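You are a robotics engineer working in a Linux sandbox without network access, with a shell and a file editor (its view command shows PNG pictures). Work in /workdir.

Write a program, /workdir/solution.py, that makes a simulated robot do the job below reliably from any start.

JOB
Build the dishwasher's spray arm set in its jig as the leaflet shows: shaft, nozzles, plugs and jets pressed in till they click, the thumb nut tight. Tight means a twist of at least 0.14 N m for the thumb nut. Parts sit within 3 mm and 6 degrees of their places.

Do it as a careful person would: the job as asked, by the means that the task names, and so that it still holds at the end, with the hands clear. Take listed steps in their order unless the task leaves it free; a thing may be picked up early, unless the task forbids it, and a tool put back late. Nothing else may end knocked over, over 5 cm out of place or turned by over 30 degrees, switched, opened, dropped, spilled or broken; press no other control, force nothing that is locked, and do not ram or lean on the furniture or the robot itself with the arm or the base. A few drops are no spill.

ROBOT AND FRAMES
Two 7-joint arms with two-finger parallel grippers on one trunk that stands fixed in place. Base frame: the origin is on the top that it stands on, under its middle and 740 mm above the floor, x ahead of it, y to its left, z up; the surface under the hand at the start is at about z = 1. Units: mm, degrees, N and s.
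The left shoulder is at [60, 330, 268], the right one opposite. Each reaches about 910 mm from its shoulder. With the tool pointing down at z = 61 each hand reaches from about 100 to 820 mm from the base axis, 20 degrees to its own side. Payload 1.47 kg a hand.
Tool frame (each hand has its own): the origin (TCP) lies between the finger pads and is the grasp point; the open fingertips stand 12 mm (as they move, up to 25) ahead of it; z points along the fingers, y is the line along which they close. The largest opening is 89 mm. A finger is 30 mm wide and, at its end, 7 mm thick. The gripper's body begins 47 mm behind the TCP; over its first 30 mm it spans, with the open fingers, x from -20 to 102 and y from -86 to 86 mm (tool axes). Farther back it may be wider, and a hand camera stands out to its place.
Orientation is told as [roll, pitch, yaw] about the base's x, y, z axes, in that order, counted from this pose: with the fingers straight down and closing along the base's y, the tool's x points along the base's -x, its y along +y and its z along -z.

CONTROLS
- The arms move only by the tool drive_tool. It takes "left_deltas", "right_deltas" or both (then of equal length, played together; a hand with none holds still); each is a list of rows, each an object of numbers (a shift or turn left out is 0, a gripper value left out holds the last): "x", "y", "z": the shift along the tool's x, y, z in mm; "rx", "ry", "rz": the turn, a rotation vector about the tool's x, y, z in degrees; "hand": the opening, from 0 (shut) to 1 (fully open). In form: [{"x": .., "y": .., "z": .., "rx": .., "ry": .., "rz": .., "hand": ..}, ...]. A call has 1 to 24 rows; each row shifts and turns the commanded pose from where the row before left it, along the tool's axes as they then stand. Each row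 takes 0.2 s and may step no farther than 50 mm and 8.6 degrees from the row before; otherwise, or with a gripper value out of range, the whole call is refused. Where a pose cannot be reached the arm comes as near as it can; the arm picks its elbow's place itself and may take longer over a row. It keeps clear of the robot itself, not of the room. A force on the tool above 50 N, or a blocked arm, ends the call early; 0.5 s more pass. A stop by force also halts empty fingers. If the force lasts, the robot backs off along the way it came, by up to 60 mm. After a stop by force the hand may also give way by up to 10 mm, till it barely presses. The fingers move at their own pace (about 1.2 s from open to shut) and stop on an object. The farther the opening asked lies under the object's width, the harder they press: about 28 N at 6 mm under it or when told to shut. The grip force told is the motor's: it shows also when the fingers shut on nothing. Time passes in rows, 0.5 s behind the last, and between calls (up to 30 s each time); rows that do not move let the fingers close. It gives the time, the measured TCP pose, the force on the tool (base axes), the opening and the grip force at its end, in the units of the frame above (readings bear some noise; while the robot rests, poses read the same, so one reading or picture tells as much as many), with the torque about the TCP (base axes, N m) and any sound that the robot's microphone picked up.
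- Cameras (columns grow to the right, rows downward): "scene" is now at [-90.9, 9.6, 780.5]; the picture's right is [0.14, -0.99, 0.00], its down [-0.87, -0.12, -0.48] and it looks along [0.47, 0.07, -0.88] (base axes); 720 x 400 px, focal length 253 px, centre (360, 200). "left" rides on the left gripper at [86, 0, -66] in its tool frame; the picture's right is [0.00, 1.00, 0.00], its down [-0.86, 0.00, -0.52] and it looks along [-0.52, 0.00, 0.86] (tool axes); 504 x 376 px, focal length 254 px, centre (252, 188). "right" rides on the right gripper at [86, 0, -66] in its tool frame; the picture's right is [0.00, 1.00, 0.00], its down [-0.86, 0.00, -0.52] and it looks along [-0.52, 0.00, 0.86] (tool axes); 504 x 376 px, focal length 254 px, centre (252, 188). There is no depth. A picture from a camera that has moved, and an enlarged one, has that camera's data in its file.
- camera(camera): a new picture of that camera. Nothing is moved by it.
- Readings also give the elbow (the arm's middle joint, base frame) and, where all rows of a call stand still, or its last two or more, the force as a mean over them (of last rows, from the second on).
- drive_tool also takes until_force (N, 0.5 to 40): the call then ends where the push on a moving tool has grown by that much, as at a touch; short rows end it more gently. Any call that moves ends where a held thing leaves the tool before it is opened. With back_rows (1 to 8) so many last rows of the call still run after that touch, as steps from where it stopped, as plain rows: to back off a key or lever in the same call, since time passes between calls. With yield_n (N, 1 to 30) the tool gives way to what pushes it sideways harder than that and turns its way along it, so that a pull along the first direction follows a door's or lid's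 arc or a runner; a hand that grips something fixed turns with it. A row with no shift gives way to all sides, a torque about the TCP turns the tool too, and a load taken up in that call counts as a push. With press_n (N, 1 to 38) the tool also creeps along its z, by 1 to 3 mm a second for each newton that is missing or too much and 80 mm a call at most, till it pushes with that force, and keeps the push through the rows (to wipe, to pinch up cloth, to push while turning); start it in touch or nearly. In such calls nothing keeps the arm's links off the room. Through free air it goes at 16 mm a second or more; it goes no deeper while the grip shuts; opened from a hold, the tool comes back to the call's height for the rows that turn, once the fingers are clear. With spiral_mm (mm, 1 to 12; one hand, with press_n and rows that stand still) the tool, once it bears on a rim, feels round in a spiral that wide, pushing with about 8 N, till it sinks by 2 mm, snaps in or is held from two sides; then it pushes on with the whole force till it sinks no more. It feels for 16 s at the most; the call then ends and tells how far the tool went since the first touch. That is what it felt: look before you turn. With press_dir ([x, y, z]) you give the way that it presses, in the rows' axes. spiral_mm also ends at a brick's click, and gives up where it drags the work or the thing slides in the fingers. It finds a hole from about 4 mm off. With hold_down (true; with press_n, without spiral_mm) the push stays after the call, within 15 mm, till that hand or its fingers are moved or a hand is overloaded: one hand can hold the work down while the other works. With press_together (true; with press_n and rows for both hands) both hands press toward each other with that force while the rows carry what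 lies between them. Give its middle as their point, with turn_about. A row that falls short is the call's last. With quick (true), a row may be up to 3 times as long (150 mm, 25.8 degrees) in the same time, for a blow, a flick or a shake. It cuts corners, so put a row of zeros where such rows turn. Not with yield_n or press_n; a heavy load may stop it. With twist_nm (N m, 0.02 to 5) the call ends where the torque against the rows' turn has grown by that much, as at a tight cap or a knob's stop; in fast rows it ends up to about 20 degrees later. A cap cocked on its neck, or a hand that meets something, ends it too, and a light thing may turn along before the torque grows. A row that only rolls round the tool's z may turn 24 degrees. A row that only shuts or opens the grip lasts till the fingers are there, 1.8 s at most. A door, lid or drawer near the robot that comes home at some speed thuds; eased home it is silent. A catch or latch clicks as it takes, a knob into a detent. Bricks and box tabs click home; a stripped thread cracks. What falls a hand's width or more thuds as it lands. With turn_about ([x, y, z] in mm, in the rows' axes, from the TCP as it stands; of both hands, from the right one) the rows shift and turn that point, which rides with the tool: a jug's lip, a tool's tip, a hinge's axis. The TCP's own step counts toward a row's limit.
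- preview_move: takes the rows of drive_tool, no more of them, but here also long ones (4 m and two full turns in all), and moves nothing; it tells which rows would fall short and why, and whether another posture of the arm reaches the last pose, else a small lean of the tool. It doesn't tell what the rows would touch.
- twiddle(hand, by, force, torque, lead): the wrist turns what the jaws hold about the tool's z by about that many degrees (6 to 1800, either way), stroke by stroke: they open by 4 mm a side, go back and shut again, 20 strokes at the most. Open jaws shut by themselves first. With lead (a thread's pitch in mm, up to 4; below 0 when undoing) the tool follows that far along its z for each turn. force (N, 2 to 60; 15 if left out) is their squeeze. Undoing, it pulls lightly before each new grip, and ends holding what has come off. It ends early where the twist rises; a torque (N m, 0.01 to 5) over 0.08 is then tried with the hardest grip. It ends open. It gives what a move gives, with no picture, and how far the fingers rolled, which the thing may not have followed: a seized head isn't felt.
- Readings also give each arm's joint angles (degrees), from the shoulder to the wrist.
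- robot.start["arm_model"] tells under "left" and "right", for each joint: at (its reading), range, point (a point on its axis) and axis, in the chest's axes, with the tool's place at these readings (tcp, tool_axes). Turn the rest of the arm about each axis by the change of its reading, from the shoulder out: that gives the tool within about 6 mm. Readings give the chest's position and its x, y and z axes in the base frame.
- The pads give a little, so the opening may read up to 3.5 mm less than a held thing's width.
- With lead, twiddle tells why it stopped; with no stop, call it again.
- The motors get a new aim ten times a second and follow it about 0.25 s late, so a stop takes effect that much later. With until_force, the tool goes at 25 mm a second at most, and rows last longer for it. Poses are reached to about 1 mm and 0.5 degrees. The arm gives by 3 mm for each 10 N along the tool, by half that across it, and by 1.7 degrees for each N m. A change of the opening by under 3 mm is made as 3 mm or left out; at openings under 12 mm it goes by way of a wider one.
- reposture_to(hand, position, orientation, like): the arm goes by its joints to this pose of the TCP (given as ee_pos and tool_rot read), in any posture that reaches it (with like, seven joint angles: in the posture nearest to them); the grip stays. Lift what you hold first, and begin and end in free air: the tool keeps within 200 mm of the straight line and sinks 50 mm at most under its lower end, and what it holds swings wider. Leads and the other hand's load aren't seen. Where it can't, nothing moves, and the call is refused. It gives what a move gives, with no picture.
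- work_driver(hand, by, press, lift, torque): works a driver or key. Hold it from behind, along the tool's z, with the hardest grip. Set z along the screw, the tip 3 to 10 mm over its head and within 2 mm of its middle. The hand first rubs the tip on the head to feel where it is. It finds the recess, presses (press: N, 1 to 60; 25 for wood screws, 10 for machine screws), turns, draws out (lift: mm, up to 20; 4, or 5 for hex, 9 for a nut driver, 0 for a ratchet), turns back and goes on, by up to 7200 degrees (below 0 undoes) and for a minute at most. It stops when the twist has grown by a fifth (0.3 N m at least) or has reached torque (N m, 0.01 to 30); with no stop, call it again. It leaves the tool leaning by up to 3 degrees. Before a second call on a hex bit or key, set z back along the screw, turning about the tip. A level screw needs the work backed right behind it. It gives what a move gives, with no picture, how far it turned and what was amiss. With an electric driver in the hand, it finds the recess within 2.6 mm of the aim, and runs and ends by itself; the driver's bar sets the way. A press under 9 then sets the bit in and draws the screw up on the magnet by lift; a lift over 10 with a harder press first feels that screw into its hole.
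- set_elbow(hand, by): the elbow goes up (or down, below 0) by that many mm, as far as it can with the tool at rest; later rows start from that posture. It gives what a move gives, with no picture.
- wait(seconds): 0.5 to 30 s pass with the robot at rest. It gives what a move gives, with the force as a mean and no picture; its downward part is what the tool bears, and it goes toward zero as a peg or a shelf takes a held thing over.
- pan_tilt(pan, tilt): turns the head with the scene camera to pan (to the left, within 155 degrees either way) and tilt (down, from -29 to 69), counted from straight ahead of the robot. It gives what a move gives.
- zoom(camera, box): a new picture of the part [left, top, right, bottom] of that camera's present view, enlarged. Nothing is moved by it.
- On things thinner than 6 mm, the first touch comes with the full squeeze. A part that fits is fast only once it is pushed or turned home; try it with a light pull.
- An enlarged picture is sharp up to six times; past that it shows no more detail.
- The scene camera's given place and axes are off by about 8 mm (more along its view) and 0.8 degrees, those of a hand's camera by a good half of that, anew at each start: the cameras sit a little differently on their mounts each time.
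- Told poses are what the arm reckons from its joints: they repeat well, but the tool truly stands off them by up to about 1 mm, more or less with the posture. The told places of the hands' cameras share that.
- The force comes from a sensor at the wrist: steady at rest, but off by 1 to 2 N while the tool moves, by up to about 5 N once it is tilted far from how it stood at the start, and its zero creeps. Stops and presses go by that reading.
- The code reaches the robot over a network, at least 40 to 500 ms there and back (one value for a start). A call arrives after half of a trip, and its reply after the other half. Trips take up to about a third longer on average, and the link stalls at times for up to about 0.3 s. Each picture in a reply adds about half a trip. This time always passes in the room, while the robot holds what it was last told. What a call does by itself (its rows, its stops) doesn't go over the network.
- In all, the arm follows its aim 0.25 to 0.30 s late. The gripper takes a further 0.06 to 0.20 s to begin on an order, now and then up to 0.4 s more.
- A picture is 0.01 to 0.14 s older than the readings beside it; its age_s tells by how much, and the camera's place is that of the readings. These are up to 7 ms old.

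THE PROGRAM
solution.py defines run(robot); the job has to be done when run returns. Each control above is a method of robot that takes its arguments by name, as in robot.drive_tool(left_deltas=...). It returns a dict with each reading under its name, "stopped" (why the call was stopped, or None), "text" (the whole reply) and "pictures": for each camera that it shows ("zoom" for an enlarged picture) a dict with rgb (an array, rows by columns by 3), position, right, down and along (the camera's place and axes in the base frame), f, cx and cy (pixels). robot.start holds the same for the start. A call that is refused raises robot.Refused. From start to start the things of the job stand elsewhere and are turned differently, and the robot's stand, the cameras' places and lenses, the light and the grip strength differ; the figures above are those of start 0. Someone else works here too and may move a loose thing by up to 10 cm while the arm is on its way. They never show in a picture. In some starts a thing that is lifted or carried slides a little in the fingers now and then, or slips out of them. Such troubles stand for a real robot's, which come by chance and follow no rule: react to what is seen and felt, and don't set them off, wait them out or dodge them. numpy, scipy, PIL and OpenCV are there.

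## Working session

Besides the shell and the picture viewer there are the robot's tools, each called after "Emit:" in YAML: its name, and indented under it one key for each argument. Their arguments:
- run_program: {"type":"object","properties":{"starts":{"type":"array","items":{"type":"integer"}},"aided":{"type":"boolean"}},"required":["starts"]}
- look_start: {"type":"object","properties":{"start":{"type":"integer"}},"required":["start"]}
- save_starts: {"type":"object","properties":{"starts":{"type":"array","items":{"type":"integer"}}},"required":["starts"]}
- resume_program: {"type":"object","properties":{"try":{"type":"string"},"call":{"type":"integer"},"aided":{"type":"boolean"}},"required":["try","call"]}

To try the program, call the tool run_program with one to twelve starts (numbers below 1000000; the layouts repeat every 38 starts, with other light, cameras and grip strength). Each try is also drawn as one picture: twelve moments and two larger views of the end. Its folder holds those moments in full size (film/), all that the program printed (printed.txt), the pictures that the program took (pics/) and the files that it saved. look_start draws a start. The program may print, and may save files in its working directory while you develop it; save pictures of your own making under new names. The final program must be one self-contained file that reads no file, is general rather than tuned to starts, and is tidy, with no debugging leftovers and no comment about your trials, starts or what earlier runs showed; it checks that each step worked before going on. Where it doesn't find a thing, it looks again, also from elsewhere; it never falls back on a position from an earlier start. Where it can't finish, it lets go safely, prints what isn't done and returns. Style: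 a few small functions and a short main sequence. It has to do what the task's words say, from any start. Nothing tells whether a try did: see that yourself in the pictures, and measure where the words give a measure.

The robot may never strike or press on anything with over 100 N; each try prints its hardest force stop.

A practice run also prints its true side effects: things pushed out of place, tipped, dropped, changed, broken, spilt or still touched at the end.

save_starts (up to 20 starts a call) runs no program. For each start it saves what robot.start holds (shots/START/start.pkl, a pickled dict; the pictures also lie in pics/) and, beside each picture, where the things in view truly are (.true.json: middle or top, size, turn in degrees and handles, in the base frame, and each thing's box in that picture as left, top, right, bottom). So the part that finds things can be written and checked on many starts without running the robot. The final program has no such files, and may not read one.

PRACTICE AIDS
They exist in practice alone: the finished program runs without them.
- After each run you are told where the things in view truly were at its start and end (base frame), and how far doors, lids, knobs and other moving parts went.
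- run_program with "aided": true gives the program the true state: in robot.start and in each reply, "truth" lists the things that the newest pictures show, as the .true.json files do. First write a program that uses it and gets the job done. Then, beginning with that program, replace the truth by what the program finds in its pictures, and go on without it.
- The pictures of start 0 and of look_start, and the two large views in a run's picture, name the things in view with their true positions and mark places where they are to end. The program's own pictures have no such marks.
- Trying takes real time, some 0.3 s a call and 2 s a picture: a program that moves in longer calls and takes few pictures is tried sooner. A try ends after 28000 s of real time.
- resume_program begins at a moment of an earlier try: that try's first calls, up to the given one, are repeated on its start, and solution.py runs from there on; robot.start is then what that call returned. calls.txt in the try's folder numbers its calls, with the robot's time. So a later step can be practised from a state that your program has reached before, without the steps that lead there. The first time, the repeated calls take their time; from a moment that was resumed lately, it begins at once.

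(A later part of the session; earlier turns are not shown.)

```bash
cd /workdir && ls -la . src dev runs | head -120 && cat src/a_geom.py src/b_arm.py
```

```text
.:
total 60
drwxr-xr-x  8 agent agent  4096 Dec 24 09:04 .
drwxr-xr-x 22 root  root   4096 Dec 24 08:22 ..
drwxr-xr-x  2 agent agent  4096 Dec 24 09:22 dev
-rw-r--r--  1 agent agent   786 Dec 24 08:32 mont.py
drwxr-xr-x  2 agent agent  4096 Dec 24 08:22 pics
drwxr-xr-x 27 agent agent  4096 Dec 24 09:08 runs
drwxr-xr-x 40 agent agent  4096 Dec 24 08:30 shots
-rw-r--r--  1 agent agent 19522 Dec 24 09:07 solution.py
drwxr-xr-x  2 agent agent  4096 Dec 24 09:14 src
drwxr-xr-x  3 agent agent  4096 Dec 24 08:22 start0
-rw-r--r--  1 agent agent   884 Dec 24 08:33 topview.py

dev:
total 84
drwxr-xr-x 2 agent agent  4096 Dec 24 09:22 .
drwxr-xr-x 8 agent agent  4096 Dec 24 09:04 ..
-rw-r--r-- 1 agent agent  2149 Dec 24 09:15 ba.pkl
-rw-r--r-- 1 agent agent  2043 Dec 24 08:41 ba.py
-rw-r--r-- 1 agent agent  3062 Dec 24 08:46 base0.py
-rw-r--r-- 1 agent agent  4117 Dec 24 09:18 cal.pkl
-rw-r--r-- 1 agent agent   802 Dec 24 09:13 data.py
-rw-r--r-- 1 agent agent   559 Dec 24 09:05 fake.py
-rw-r--r-- 1 agent agent  1343 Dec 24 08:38 kin0.py
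-rw-r--r-- 1 agent agent   763 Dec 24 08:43 man0.py
-rw-r--r-- 1 agent agent  1626 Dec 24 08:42 meas.py
-rw-r--r-- 1 agent agent 11914 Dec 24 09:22 plates.pkl
-rw-r--r-- 1 agent agent  5042 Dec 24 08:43 st0.py
-rw-r--r-- 1 agent agent  2922 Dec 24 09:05 survey0.py
-rw-r--r-- 1 agent agent  3890 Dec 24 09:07 survey1.py
-rw-r--r-- 1 agent agent   372 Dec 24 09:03 truth.py
-rw-r--r-- 1 agent agent   900 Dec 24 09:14 vis.py

runs:
total 108
drwxr-xr-x 27 agent agent 4096 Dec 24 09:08 .
drwxr-xr-x  8 agent agent 4096 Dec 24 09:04 ..
drwxr-xr-x  4 agent agent 4096 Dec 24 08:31 003_start0
drwxr-xr-x  4 agent agent 4096 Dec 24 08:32 004_start0
drwxr-xr-x  4 agent agent 4096 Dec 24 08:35 005_start0
drwxr-xr-x  4 agent agent 4096 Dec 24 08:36 006_start0
drwxr-xr-x  4 agent agent 4096 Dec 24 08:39 007_start0
drwxr-xr-x  4 agent agent 4096 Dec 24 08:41 008_start0
drwxr-xr-x  4 agent agent 4096 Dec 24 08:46 009_start0
drwxr-xr-x  4 agent agent 4096 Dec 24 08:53 010_start0
drwxr-xr-x  4 agent agent 4096 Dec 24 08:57 011_start0
drwxr-xr-x  4 agent agent 4096 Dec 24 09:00 012_start0
drwxr-xr-x  4 agent agent 4096 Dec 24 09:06 013_start1
drwxr-xr-x  4 agent agent 4096 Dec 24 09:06 013_start16
drwxr-xr-x  4 agent agent 4096 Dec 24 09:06 013_start2
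drwxr-xr-x  4 agent agent 4096 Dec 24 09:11 014_start1
drwxr-xr-x  4 agent agent 4096 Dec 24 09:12 014_start13
drwxr-xr-x  4 agent agent 4096 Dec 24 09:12 014_start15
drwxr-xr-x  4 agent agent 4096 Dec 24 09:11 014_start16
drwxr-xr-x  4 agent agent 4096 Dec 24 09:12 014_start18
drwxr-xr-x  4 agent agent 4096 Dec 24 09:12 014_start2
drwxr-xr-x  4 agent agent 4096 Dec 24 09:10 014_start3
drwxr-xr-x  4 agent agent 4096 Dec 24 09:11 014_start33
drwxr-xr-x  4 agent agent 4096 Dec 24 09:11 014_start5
drwxr-xr-x  4 agent agent 4096 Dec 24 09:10 014_start7
drwxr-xr-x  4 agent agent 4096 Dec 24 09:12 014_start8
drwxr-xr-x  4 agent agent 4096 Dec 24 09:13 014_start9

src:
total 52
drwxr-xr-x 2 agent agent  4096 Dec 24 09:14 .
drwxr-xr-x 8 agent agent  4096 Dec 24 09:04 ..
-rw-r--r-- 1 agent agent  2038 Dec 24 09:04 a_geom.py
-rw-r--r-- 1 agent agent  6529 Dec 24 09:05 b_arm.py
-rw-r--r-- 1 agent agent  7065 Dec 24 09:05 c_motion.py
-rw-r--r-- 1 agent agent  6599 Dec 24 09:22 d_shapes.py
-rw-r--r-- 1 agent agent 12441 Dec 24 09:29 e_vision.py
"""Builds the dishwasher's spray arm set in its jig, in the order of the leaflet.

Lengths are in mm, poses are 4 x 4 matrices in the base frame, joint angles are in radians.
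"""
import itertools
from dataclasses import dataclass

import cv2
import numpy as np
from scipy import ndimage
from scipy.optimize import least_squares
from scipy.spatial.transform import Rotation


class Failed(Exception):
    """A step did not work out."""


# ---------------------------------------------------------------- geometry

def frame(origin=(0, 0, 0), **turns):
    """A pose at `origin`, turned about its own axes by so many degrees, in the order given."""
    pose = np.eye(4)
    pose[:3, 3] = origin
    for axis, angle in turns.items():
        pose[:3, :3] = pose[:3, :3] @ cv2.Rodrigues(np.radians(angle) * np.eye(3)['xyz'.index(axis)])[0]
    return pose


def nudge(six):
    """The pose made of a shift and a rotation vector in degrees."""
    pose = frame(six[:3])
    pose[:3, :3] = cv2.Rodrigues(np.radians(np.array(six[3:], float)))[0]
    return pose


def raised(pose, height):
    return frame((0, 0, height)) @ pose


def moved(pose, points):
    return np.asarray(points) @ pose[:3, :3].T + pose[:3, 3]


def heading(vector):
    return np.degrees(np.arctan2(vector[1], vector[0]))


def length(vectors):
    return np.linalg.norm(vectors, axis=-1)


inverse = np.linalg.inv


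def block(pose, low, high, margin=0):
    """An obstacle: the box between two corners in the axes of `pose`, grown by a margin."""
    low, high = np.array(low, float), np.array(high, float)
    return inverse(pose @ frame((low + high) / 2)), (high - low) / 2, margin


def distance_to(blocks, points):
    """Distance from each point to the nearest block, below zero inside one."""
    nearest = np.full(points.shape[:-1], np.inf)
    for to_local, half, margin in blocks:
        out = np.abs(moved(to_local, points)) - half
        nearest = np.minimum(nearest, length(np.maximum(out, 0)) + np.minimum(out.max(-1), 0) - margin)
    return nearest


# ---------------------------------------------------------------- the arms

OPEN = 88.9
STRAIGHT_DOWN = frame(y=180)
PARKED = np.radians([0, -30, 0, 105, 0, 135, 0])


def fingertip(width):
    """How far the fingertips stand ahead of the TCP at this opening."""
    return np.sqrt(55 ** 2 - (width / 2 - 9) ** 2) - 30


def finger_balls(width):
    """Balls (x, y, z, radius) in tool axes that fill the finger on the +y side."""
    rows = [(3.5, 3.5, 4, (-11.5, -4, 4, 11.5)), (6.5, 14, 7, (-9, 0, 9)), (8, 28, 10, (-8, 8)),
            (14, 45, 14, (-6, 6)), (22, 62, 20, (0,))]
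    return np.array([(x, width / 2 + out, fingertip(width) - back, r) for out, back, r, xs in rows for x in xs])


def hand_balls(width):
    side = np.vstack([finger_balls(width), (0, 35 + 0.3 * width, -70, 25)])
    body = [(0, 0, -70, 23), (0, 0, -118, 56), (0, 0, -170, 46), (88, 0, -78, 30), (55, 0, -108, 30)]
    return np.vstack([side, side * (1, -1, 1, 1), body])


class Arm:
    """Kinematics and shape of one arm, with its last readings and what it carries."""

    def __init__(self, name, start):
        model = start['arm_model'][name]
        chest = frame(start['chest position'])
        chest[:3, :3] = np.transpose(start['chest axes'])
        tool = frame(model['tcp'])
        tool[:3, :3] = np.transpose(model['tool_axes'])
        self.name, self.model_tool, self.model_q = name, chest @ tool, np.radians(model['at'])
        self.low, self.high = np.radians(model['range']).T
        self.points = moved(chest, model['point'])
        self.axes = np.array(model['axis']) @ chest[:3, :3].T
        self.axes /= length(self.axes)[:, None]
        self.base = self.points[0] * (1, 1, 0)
        self.load = np.zeros((0, 4))
        self.camera_error = np.eye(4)
        self.read(start)

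    def read(self, reply):
        self.q = np.radians(reply[self.name + '_joint angles'])
        roll, pitch, yaw = reply[self.name + '_tool_rot']
        self.pose = frame(reply[self.name + '_ee_pos'], z=yaw, y=pitch, x=roll) @ STRAIGHT_DOWN
        self.width = reply[self.name + '_grip_width']
        self.force = np.array(reply[self.name + '_force'])

    def links(self, q):
        """For each posture, how the base and the seven links have moved from the model's posture."""
        links = [np.tile(np.eye(4), (len(q), 1, 1))]
        for angle, axis, point in zip((q - self.model_q).T[..., None, None], self.axes, self.points):
            cross, step = np.cross(np.eye(3), axis), links[0].copy()
            step[:, :3, :3] += np.sin(angle) * cross + (1 - np.cos(angle)) * (cross @ cross)
            step[:, :3, 3] = point - step[:, :3, :3] @ point
            links.append(links[-1] @ step)
        return np.stack(links, 1)

    def tool(self, q):
        return self.links(q)[:, 7] @ self.model_tool

    def solve(self, goals, q, rounds=30):
        """Postures near `q` that put the tool at the goals, and which of them get there."""
        for _ in range(rounds):
            links = self.links(q)
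            tool = links[:, 7] @ self.model_tool
            axes = np.einsum('njab,jb->nja', links[:, :7, :3, :3], self.axes)
            points = np.einsum('njab,jb->nja', links[:, :7, :3, :3], self.points) + links[:, :7, :3, 3]
            turn = Rotation.from_matrix(goals[..., :3, :3] @ tool[:, :3, :3].transpose(0, 2, 1)).as_rotvec()
            error = np.hstack([(goals[..., :3, 3] - tool[:, :3, 3]) / 300, turn])
            jacobian = np.dstack([np.cross(axes, tool[:, None, :3, 3] - points) / 300, axes])
            normal = jacobian.transpose(0, 2, 1) @ jacobian + 1e-3 * np.eye(6)
            step = (jacobian @ np.linalg.solve(normal, error[..., None]))[..., 0]
            step /= np.maximum(1, np.abs(step).max(1, keepdims=True) / 0.4)
            q = np.clip(q + step, self.low + 0.07, self.high - 0.07)
        return q, length(error) < 1e-3

    def seeds(self, goal):
        """Starting guesses for `solve`: the present posture, elbow up or aside, wrist either way."""
        swing = heading(goal[:3, 3] - self.base) * np.sign(self.axes[0, 2])
        guesses = [(swing, 0, 0, 80, 0, 80, 0), (swing, -10, 0, 50, 160, -50, 0), (swing, -10, 0, 50, -160, -50, 0)]
        for side in (-1, 1):
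            guesses += [(swing + 35 * side, 10, -40 * side, 70, 0, 70, 0),
                        (swing + 30 * side, 0, 0, 60, 90 * side, 80, 0), (swing + 30 * side, 0, 0, 60, -90 * side, 80, 0)]
        return np.vstack([self.q, np.radians(guesses)])

    def balls(self, q, width):
        """Balls that fill the arm in each posture: centres, radii and their rank from base to hand."""
        shoulder, _, upper, elbow, wrist = self.points[:5]
        bend = wrist + self.axes[4] * ((elbow - wrist) @ self.axes[4])
        inward = self.axes * np.sign(self.axes[0, 2])
        rows = [(0, 0, *self.base[:2], z, r) for z, r in ((0, 70), (60, 52), (110, 52), (160, 52), (210, 58))]
        rows += [(2, 1, *shoulder + u * (upper - shoulder) + side * inward[1], r) for u, side, r in
                 ((0, 0, 62), (0, 90, 52), (0.33, 90, 55), (0.38, 0, 60), (0.66, 0, 52), (0.9, 0, 58))]
        rows += [(3, 2, *elbow + side * inward[3], 55) for side in (-60, 0, 55)]
        rows += [(4, 3, *bend + u * (wrist - bend) + side * inward[3], r) for u, side, r in
                 ((0.1, -60, 52), (0.15, 0, 55), (0.36, 0, 50), (0.55, 0, 46), (0.77, 0, 52))]
        rows += [(5, 4, *wrist + side * inward[5], r) for side, r in ((0, 50), (-50, 42))]
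        rows += [(6, 5, *moved(self.model_tool, (0, 0, z)), 48) for z in (-250, -210)]
        rows += [(7, 6, *moved(self.model_tool, b[:3]), b[3]) for b in np.vstack([hand_balls(width), self.load])]
        rows = np.array(rows)
        links = self.links(q)[:, rows[:, 0].astype(int), :3]
        return np.einsum('nmab,mb->nma', links[..., :3], rows[:, 2:5]) + links[..., 3], rows[:, 5], rows[:, 1]

    def clearance(self, q, width, blocks, other, other_q):
        """For each posture, the least gap to the blocks, to the arm itself and to the other arm."""
        centres, radii, rank = self.balls(q, width)
        gaps = (distance_to(blocks, centres) - radii)[:, rank > 0].min(1)
        a, b = np.nonzero(rank[:, None] - rank >= 3)
        own = length(centres[:, a] - centres[:, b]) - radii[a] - radii[b]
        others, other_radii, _ = other.balls(other_q[None], other.width)
        between = length(centres[:, :, None] - others[0]) - radii[:, None] - other_radii
        return np.minimum.reduce([gaps, own.min(1), between.min((1, 2))])
```

```bash
cd /workdir && cat src/c_motion.py src/d_shapes.py
```

```text
# ---------------------------------------------------------------- moving

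@dataclass
class Option:
    """One way to do a step: the tool poses it passes in turn, and what they need."""
    poses: list
    cost: float = 0
    arm: Arm = None
    q: np.ndarray = None


class Mover:
    """Plans and makes the moves of both arms among the obstacles that `blocks()` lists."""

    def __init__(self, robot, blocks):
        self.robot, self.blocks = robot, blocks
        self.arms = [Arm(name, robot.start) for name in ('left', 'right')]
        self.random = np.random.default_rng(0)

    def other(self, arm):
        return self.arms[arm is self.arms[0]]

    def call(self, control, **arguments):
        reply = getattr(self.robot, control)(**arguments)
        for arm in self.arms:
            arm.read(reply)
        return reply

    def rank(self, options, width, arms=None, blocks=None, other_q=PARKED):
        """The options that an arm can follow without touching anything, each with its posture, best first."""
        blocks, ranked = blocks or self.blocks(), []
        for arm in arms or self.arms:
            seeds = [arm.seeds(option.poses[0]) for option in options]
            index = np.repeat(np.arange(len(options)), len(seeds[0]))
            q, first, gap, strain = np.vstack(seeds), None, np.full(len(index), np.inf), np.zeros(len(index))
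            for goals in np.array([option.poses for option in options]).transpose(1, 0, 2, 3):
                if not len(index):
                    break
                before = q
                q, good = arm.solve(goals[index], q, 30 if first is None else 8)
                if first is None:
                    first = q
                else:
                    good &= np.abs(q - before).max(1) < 0.9
                gap[good] = np.minimum(gap[good], arm.clearance(q[good], width, blocks, self.other(arm), other_q))
                spare = np.minimum(q - arm.low, arm.high - q).min(1)
                strain = np.maximum(strain, 4 * np.maximum(0, 0.35 - spare) + 4 * np.maximum(0, 0.3 - np.abs(q[:, 5])))
                good &= gap > 0
                index, q, first, gap, strain = index[good], q[good], first[good], gap[good], strain[good]
            for i, q, gap, strain in zip(index, first, gap, strain):
                odd = 0.6 * abs(q[2]) + 0.4 * abs(q[4])
                cost = options[i].cost + 0.4 * np.abs(q - arm.q).max() + odd + strain + 0.25 * max(0, 10 - gap)
                ranked.append(Option(options[i].poses, cost, arm, q))
        return sorted(ranked, key=lambda option: option.cost)

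    def route(self, arm, goal):
        """Postures by which the arm gets to the goal posture, or None."""
        other = self.other(arm)
        blocks = self.blocks() + [block(np.eye(4), (-2000, -2000, -100), (2000, 2000, 25))]

        def gaps(q):
            return arm.clearance(q, arm.width, blocks, other, other.q)

        def free(a, b):
            steps = int(np.abs(b - a).max() / 0.04) + 3
            gap = gaps(np.linspace(a, b, steps))
            from_end = np.minimum(gap[0] + np.arange(steps), gap[-1] + np.arange(steps)[::-1])
            return np.all(gap >= np.minimum(15, from_end - 3))

        def lifted(q):
            tool = arm.tool(q[None])[0]
            for height in (240, 190, 150):
                up, good = arm.solve(raised(tool, max(0, height - tool[2, 3])), q[None], 10)
                if good[0] and gaps(up)[0] > 10 and free(q, up[0]):
                    return up[0]
            return q

        if free(arm.q, goal):
            return [goal]
        a, b = lifted(arm.q), lifted(goal)
        spread = self.random.normal(size=(240, 7)) * np.linspace(0.1, 0.9, 240)[:, None]
        vias = (a + b) / 2 + self.random.random((240, 1)) * (PARKED - (a + b) / 2) + spread
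        vias = np.clip(vias, arm.low + 0.1, arm.high - 0.1)
        vias = sorted(vias[gaps(vias) > 25], key=lambda via: length(via - a) + length(via - b))
        for way in [[a], [b], [a, b]] + [[a, via, b] for via in vias]:
            way = [arm.q, *way, goal]
            if all(free(p, q) for p, q in zip(way, way[1:])):
                for i in range(len(way) - 2, 0, -1):
                    if free(way[i - 1], way[i + 1]):
                        del way[i]
                return way[1:]
        return None

    def swing(self, arm, q):
        """One straight move in the joints, split where the tool would stray far from a straight line."""
        path = arm.tool(np.linspace(arm.q, q, 9))
        places = path[:, :3, 3]
        sag = min(places[0, 2], places[-1, 2]) - places[:, 2].min()
        if sag > 35 or length(places - np.linspace(places[0], places[-1], 9)).max() > 160:
            self.swing(arm, (arm.q + q) / 2)
            self.swing(arm, q)
        elif np.abs(q - arm.q).max() > 0.003:
            angles = Rotation.from_matrix((path[-1] @ STRAIGHT_DOWN)[:3, :3]).as_euler('xyz', degrees=True)
            try:
                reply = self.call('reposture_to', hand=arm.name, position=places[-1].tolist(),
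                                  orientation=angles.tolist(), like=np.degrees(q).tolist())
            except self.robot.Refused as refusal:
                raise Failed(f'a move was refused: {refusal}') from None
            if reply['stopped']:
                raise Failed(f'a move was stopped: {reply["stopped"]}')

    def travel(self, arm, q):
        way = self.route(arm, q)
        if way is None:
            raise Failed(f'the {arm.name} arm has no free way')
        for posture in way:
            self.swing(arm, posture)

    def park(self, arm):
        if np.abs(arm.q - PARKED).max() > 0.1:
            self.travel(arm, PARKED)

    def begin(self, ranked, alone=True):
        """Takes an arm to the first pose of the best option that it can get to."""
        reason = 'no arm reaches there'
        for option in ranked[:2] + ranked[2::4][:6]:
            try:
                if alone:
                    self.park(self.other(option.arm))
                self.travel(option.arm, option.q)
                return option
            except Failed as failure:
                reason = failure
        raise Failed(reason)

    def drive(self, arm, goal, step=40, width=None, **feel):
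        """A straight move of the tool, in rows of `step` mm."""
        turn = Rotation.from_matrix(arm.pose[:3, :3].T @ goal[:3, :3]).as_rotvec(degrees=True)
        shift = goal[:3, 3] - arm.pose[:3, 3]
        count = min(24, int(max(length(shift) / step, length(turn) / 8)) + 1)
        rows = []
        for i in range(count):
            local = shift / count @ (arm.pose @ nudge((0, 0, 0, *turn * i / count)))[:3, :3]
            rows.append(dict(zip(('x', 'y', 'z', 'rx', 'ry', 'rz'), map(float, (*local, *turn / count)))))
        if width is not None:
            rows[0]['hand'] = float(width / OPEN)
        return self.call('drive_tool', **{arm.name + '_deltas': rows}, **feel)

    def grip(self, arm, width):
        self.call('drive_tool', **{arm.name + '_deltas': [{'hand': float(width / OPEN)}]})


# ---------------------------------------------------------------- shapes

def line_edges(corners, spacing):
    """Points along a line of corners, each with its direction."""
    rows = []
    for a, b in itertools.pairwise(np.array(corners, float)):
        count = max(1, round(length(b - a) / spacing))
        rows += [(*a + (b - a) * (i + 0.5) / count, *(b - a) / length(b - a)) for i in range(count)]
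    return np.array(rows)


def circle_edges(radius, z, x=0, y=0, spacing=1.5):
    angles = np.linspace(0, 2 * np.pi, round(2 * np.pi * radius / spacing), endpoint=False)
    return np.array([(x + radius * c, y + radius * s, z, -s, c, 0) for c, s in zip(np.cos(angles), np.sin(angles))])


def rectangle_edges(x, y, z, spacing):
    return line_edges([(x, y, z), (-x, y, z), (-x, -y, z), (x, -y, z), (x, y, z)], spacing)


class Shape:
    """The edges by which a thing is known in a picture.

    `side` and `bore` are the (radius, height) corners of a turned part; `boxes` hide what is behind them.
    """

    def __init__(self, edges=(), side=(), bore=(), boxes=(), middle=None):
        self.side, self.bore = np.reshape(side, (-1, 2)), np.reshape(bore, (-1, 2))
        self.edges = np.vstack([*edges, *(circle_edges(*corner) for corner in (*side, *bore))])
        self.boxes = [block(np.eye(4), *corners) for corners in boxes]
        self.height = self.edges[:, 2].max()
        self.middle = (0, 0, (self.edges[:, 2].min() + self.height) / 2 if middle is None else middle)
        self.extent = 60 if len(side) else 300

    def inside(self, points):
        inside = distance_to(self.boxes, points) < -0.1
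        if len(self.side):
            radius, z = length(points[..., :2]), points[..., 2]
            outer = np.interp(z, self.side[:, 1], self.side[:, 0], 0, 0)
            inner = np.interp(z, self.bore[:, 1], self.bore[:, 0], -1, -1) if len(self.bore) else -1
            inside |= (inner + 0.05 < radius) & (radius < outer - 0.05)
        return inside

    def seen_from(self, eye):
        """The edges and outlines in view from a point in the thing's own axes."""
        edges = [self.edges]
        for (r0, z0), (r1, z1) in itertools.pairwise(self.side):
            if z1 - z0 > 1.5:
                cosine = (r0 + (r1 - r0) * (eye[2] - z0) / (z1 - z0)) / (length(eye[:2]) + 1e-6)
                for angle in np.arctan2(eye[1], eye[0]) + np.arccos(cosine) * np.array((1, -1)) if abs(cosine) < 1 else ():
                    c, s = np.cos(angle), np.sin(angle)
                    edges.append(line_edges([(r0 * c, r0 * s, z0), (r1 * c, r1 * s, z1)], 1 + self.height / 80))
        edges = np.vstack(edges)
        rays = (eye - edges[:, :3]) / length(eye - edges[:, :3])[:, None]
        steps = np.linspace(0.7, np.sqrt(1.5 * self.height), 24)[:, None, None] ** 2
        return edges[~self.inside(edges[:, :3] + steps * rays).any(0)]


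def finger_shape(width):
    """The borders of both pads against the background, in tool axes."""
    tip, edges = fingertip(width), []
    for y in (-width / 2 - 0.35, width / 2 + 0.35):
        edges += [line_edges([(-15, y, tip - 34), (-15, y, tip - 5)], 1), line_edges([(-10, y, tip), (10, y, tip)], 1)]
    return Shape(edges)


def bar_shape(border, holes, height):
    """A flat thing along its y axis, known by its top: a quarter of its border and its holes (x, y, radius)."""
    mirrors = list(itertools.product((1, -1), repeat=2))
    edges = [line_edges([(a * x, b * y, height) for x, y in border], 4) for a, b in mirrors]
    edges += [circle_edges(r, height, x, y, 2) for x, y, r in {(a * x, b * y, r) for x, y, r in holes for a, b in mirrors}]
    return Shape(edges)


def jig_shape():
    edges = [rectangle_edges(38, 220, 14, 6), rectangle_edges(24, 24, 26, 2), rectangle_edges(15.5, 15.5, 26, 2)]
    edges += [circle_edges(5, 14.5, x, y, 2) for x in (-28, 28) for y in (-100, 100)]
    return Shape(edges, boxes=JIG_BOXES, middle=14)


def shaft_shape():
    edges = [rectangle_edges(15, 15, z, 1.5) for z in (0, 20)]
    edges += [line_edges([(x, y, 0), (x, y, 20)], 1.5) for x in (-15, 15) for y in (-15, 15)]
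    return Shape(edges, [(6, 20), (6, 107), (4, 107), (4, 123)], boxes=[((-15, -15, 0), (15, 15, 20))], middle=15)


@dataclass(eq=False)
class Kind:
    """A kind of thing: it is `width` wide between the fingers, whose tips go down to `grip` over its foot."""
    name: str
    shape: Shape
    width: float = 0
    grip: float = 0
    colour: str = 'any'
    rests: tuple = (0,)


JIG_BOXES = [((-40, -222, 0), (40, 222, 14)), ((-24, -24, 14), (24, 24, 26)),
             ((-24, 168, 14), (24, 180, 63)), ((-24, -180, 14), (24, -168, 63)),
             ((-17.5, 204, 14), (17.5, 216, 107)), ((-17.5, -216, 14), (17.5, -204, 107))]
JIG = Kind('jig', jig_shape())
LEAFLET = Kind('leaflet', Shape([line_edges([(100, -210, 214), (0, -210, 0), (0, 210, 0), (100, 210, 214)], 6)], middle=0))
NOZZLE_HOLDER = Kind('nozzle holder', bar_shape([(45, 0), (45, 85), (40, 90), (0, 90)], [(22.5, 22.5, 5), (22.5, 67.5, 5)], 16))
JET_HOLDER = Kind('jet holder', bar_shape([(20, 0), (20, 85), (15, 90), (0, 90)], [(0, 22.5, 4), (0, 67.5, 4)], 16))
WASH_ARM = Kind('wash arm', bar_shape([(25, 0), (25, 22), (14.7, 183), (9, 190), (0, 190)],
                                      [(0, 0, 6.5), (0, 45, 5), (0, 85, 5), (0, 125, 5), (0, 167, 7)], 20), 50, 6)
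RINSE_ARM = Kind('rinse arm', bar_shape([(14.5, 0), (14.5, 20), (8.5, 214), (5, 220), (0, 220)],
                                        [(0, 0, 6.5), (0, 75, 4), (0, 165, 4)], 16), 29, 4)
SHAFT = Kind('shaft', shaft_shape(), 12, 80, 'any', (0, 96))
RING = Kind('seal ring', Shape((), [(14.3, 0.4), (14.3, 7.6)], [(6.4, 1), (6.4, 7), (7.4, 8)]), 28, 2.5, 'red', (0, 90))
BUSH = Kind('bush', Shape((), [(12, 0.4), (12, 9.6)], [(6.4, 1), (6.4, 9), (7.4, 10)]), 24, 3, 'white', (0, 90))
SLEEVE = Kind('sleeve', Shape((), [(11, 0.4), (11, 23.6)], [(6.4, 1), (6.4, 23), (7.4, 24)]), 22, 9, 'black', (0, 90))
NUT = Kind('thumb nut', Shape((), [(10.5, 0), (10.5, 4), (14.9, 4), (14.9, 16), (14, 17)], [(4.2, 0), (4.2, 17)]), 30, 6, 'any', (0, 90, 180))
PLUG = Kind('plug', Shape((), [(5.2, 0), (6.7, 1.6), (6.7, 8), (10.3, 8), (10.3, 21), (9.4, 22)]), 20.7, 10, 'black', (0, 60, 90, 180))
NOZZLE = Kind('nozzle', Shape((), [(3.2, 0), (4.7, 1.6), (4.7, 8), (8, 8), (8, 19.4), (5.6, 22)], [(3.1, 22)]), 16, 10, 'blue', (0, 65, 90, 129, 180))
JET = Kind('jet', Shape((), [(2.2, 0), (3.7, 1.6), (3.7, 8), (7, 8), (7, 18.4), (4.6, 21)], [(1.9, 21)]), 14, 10, 'brass', (0, 65, 90, 129, 180))
SMALL_PARTS = (SHAFT, RING, BUSH, SLEEVE, NUT, PLUG, NOZZLE, JET)
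```

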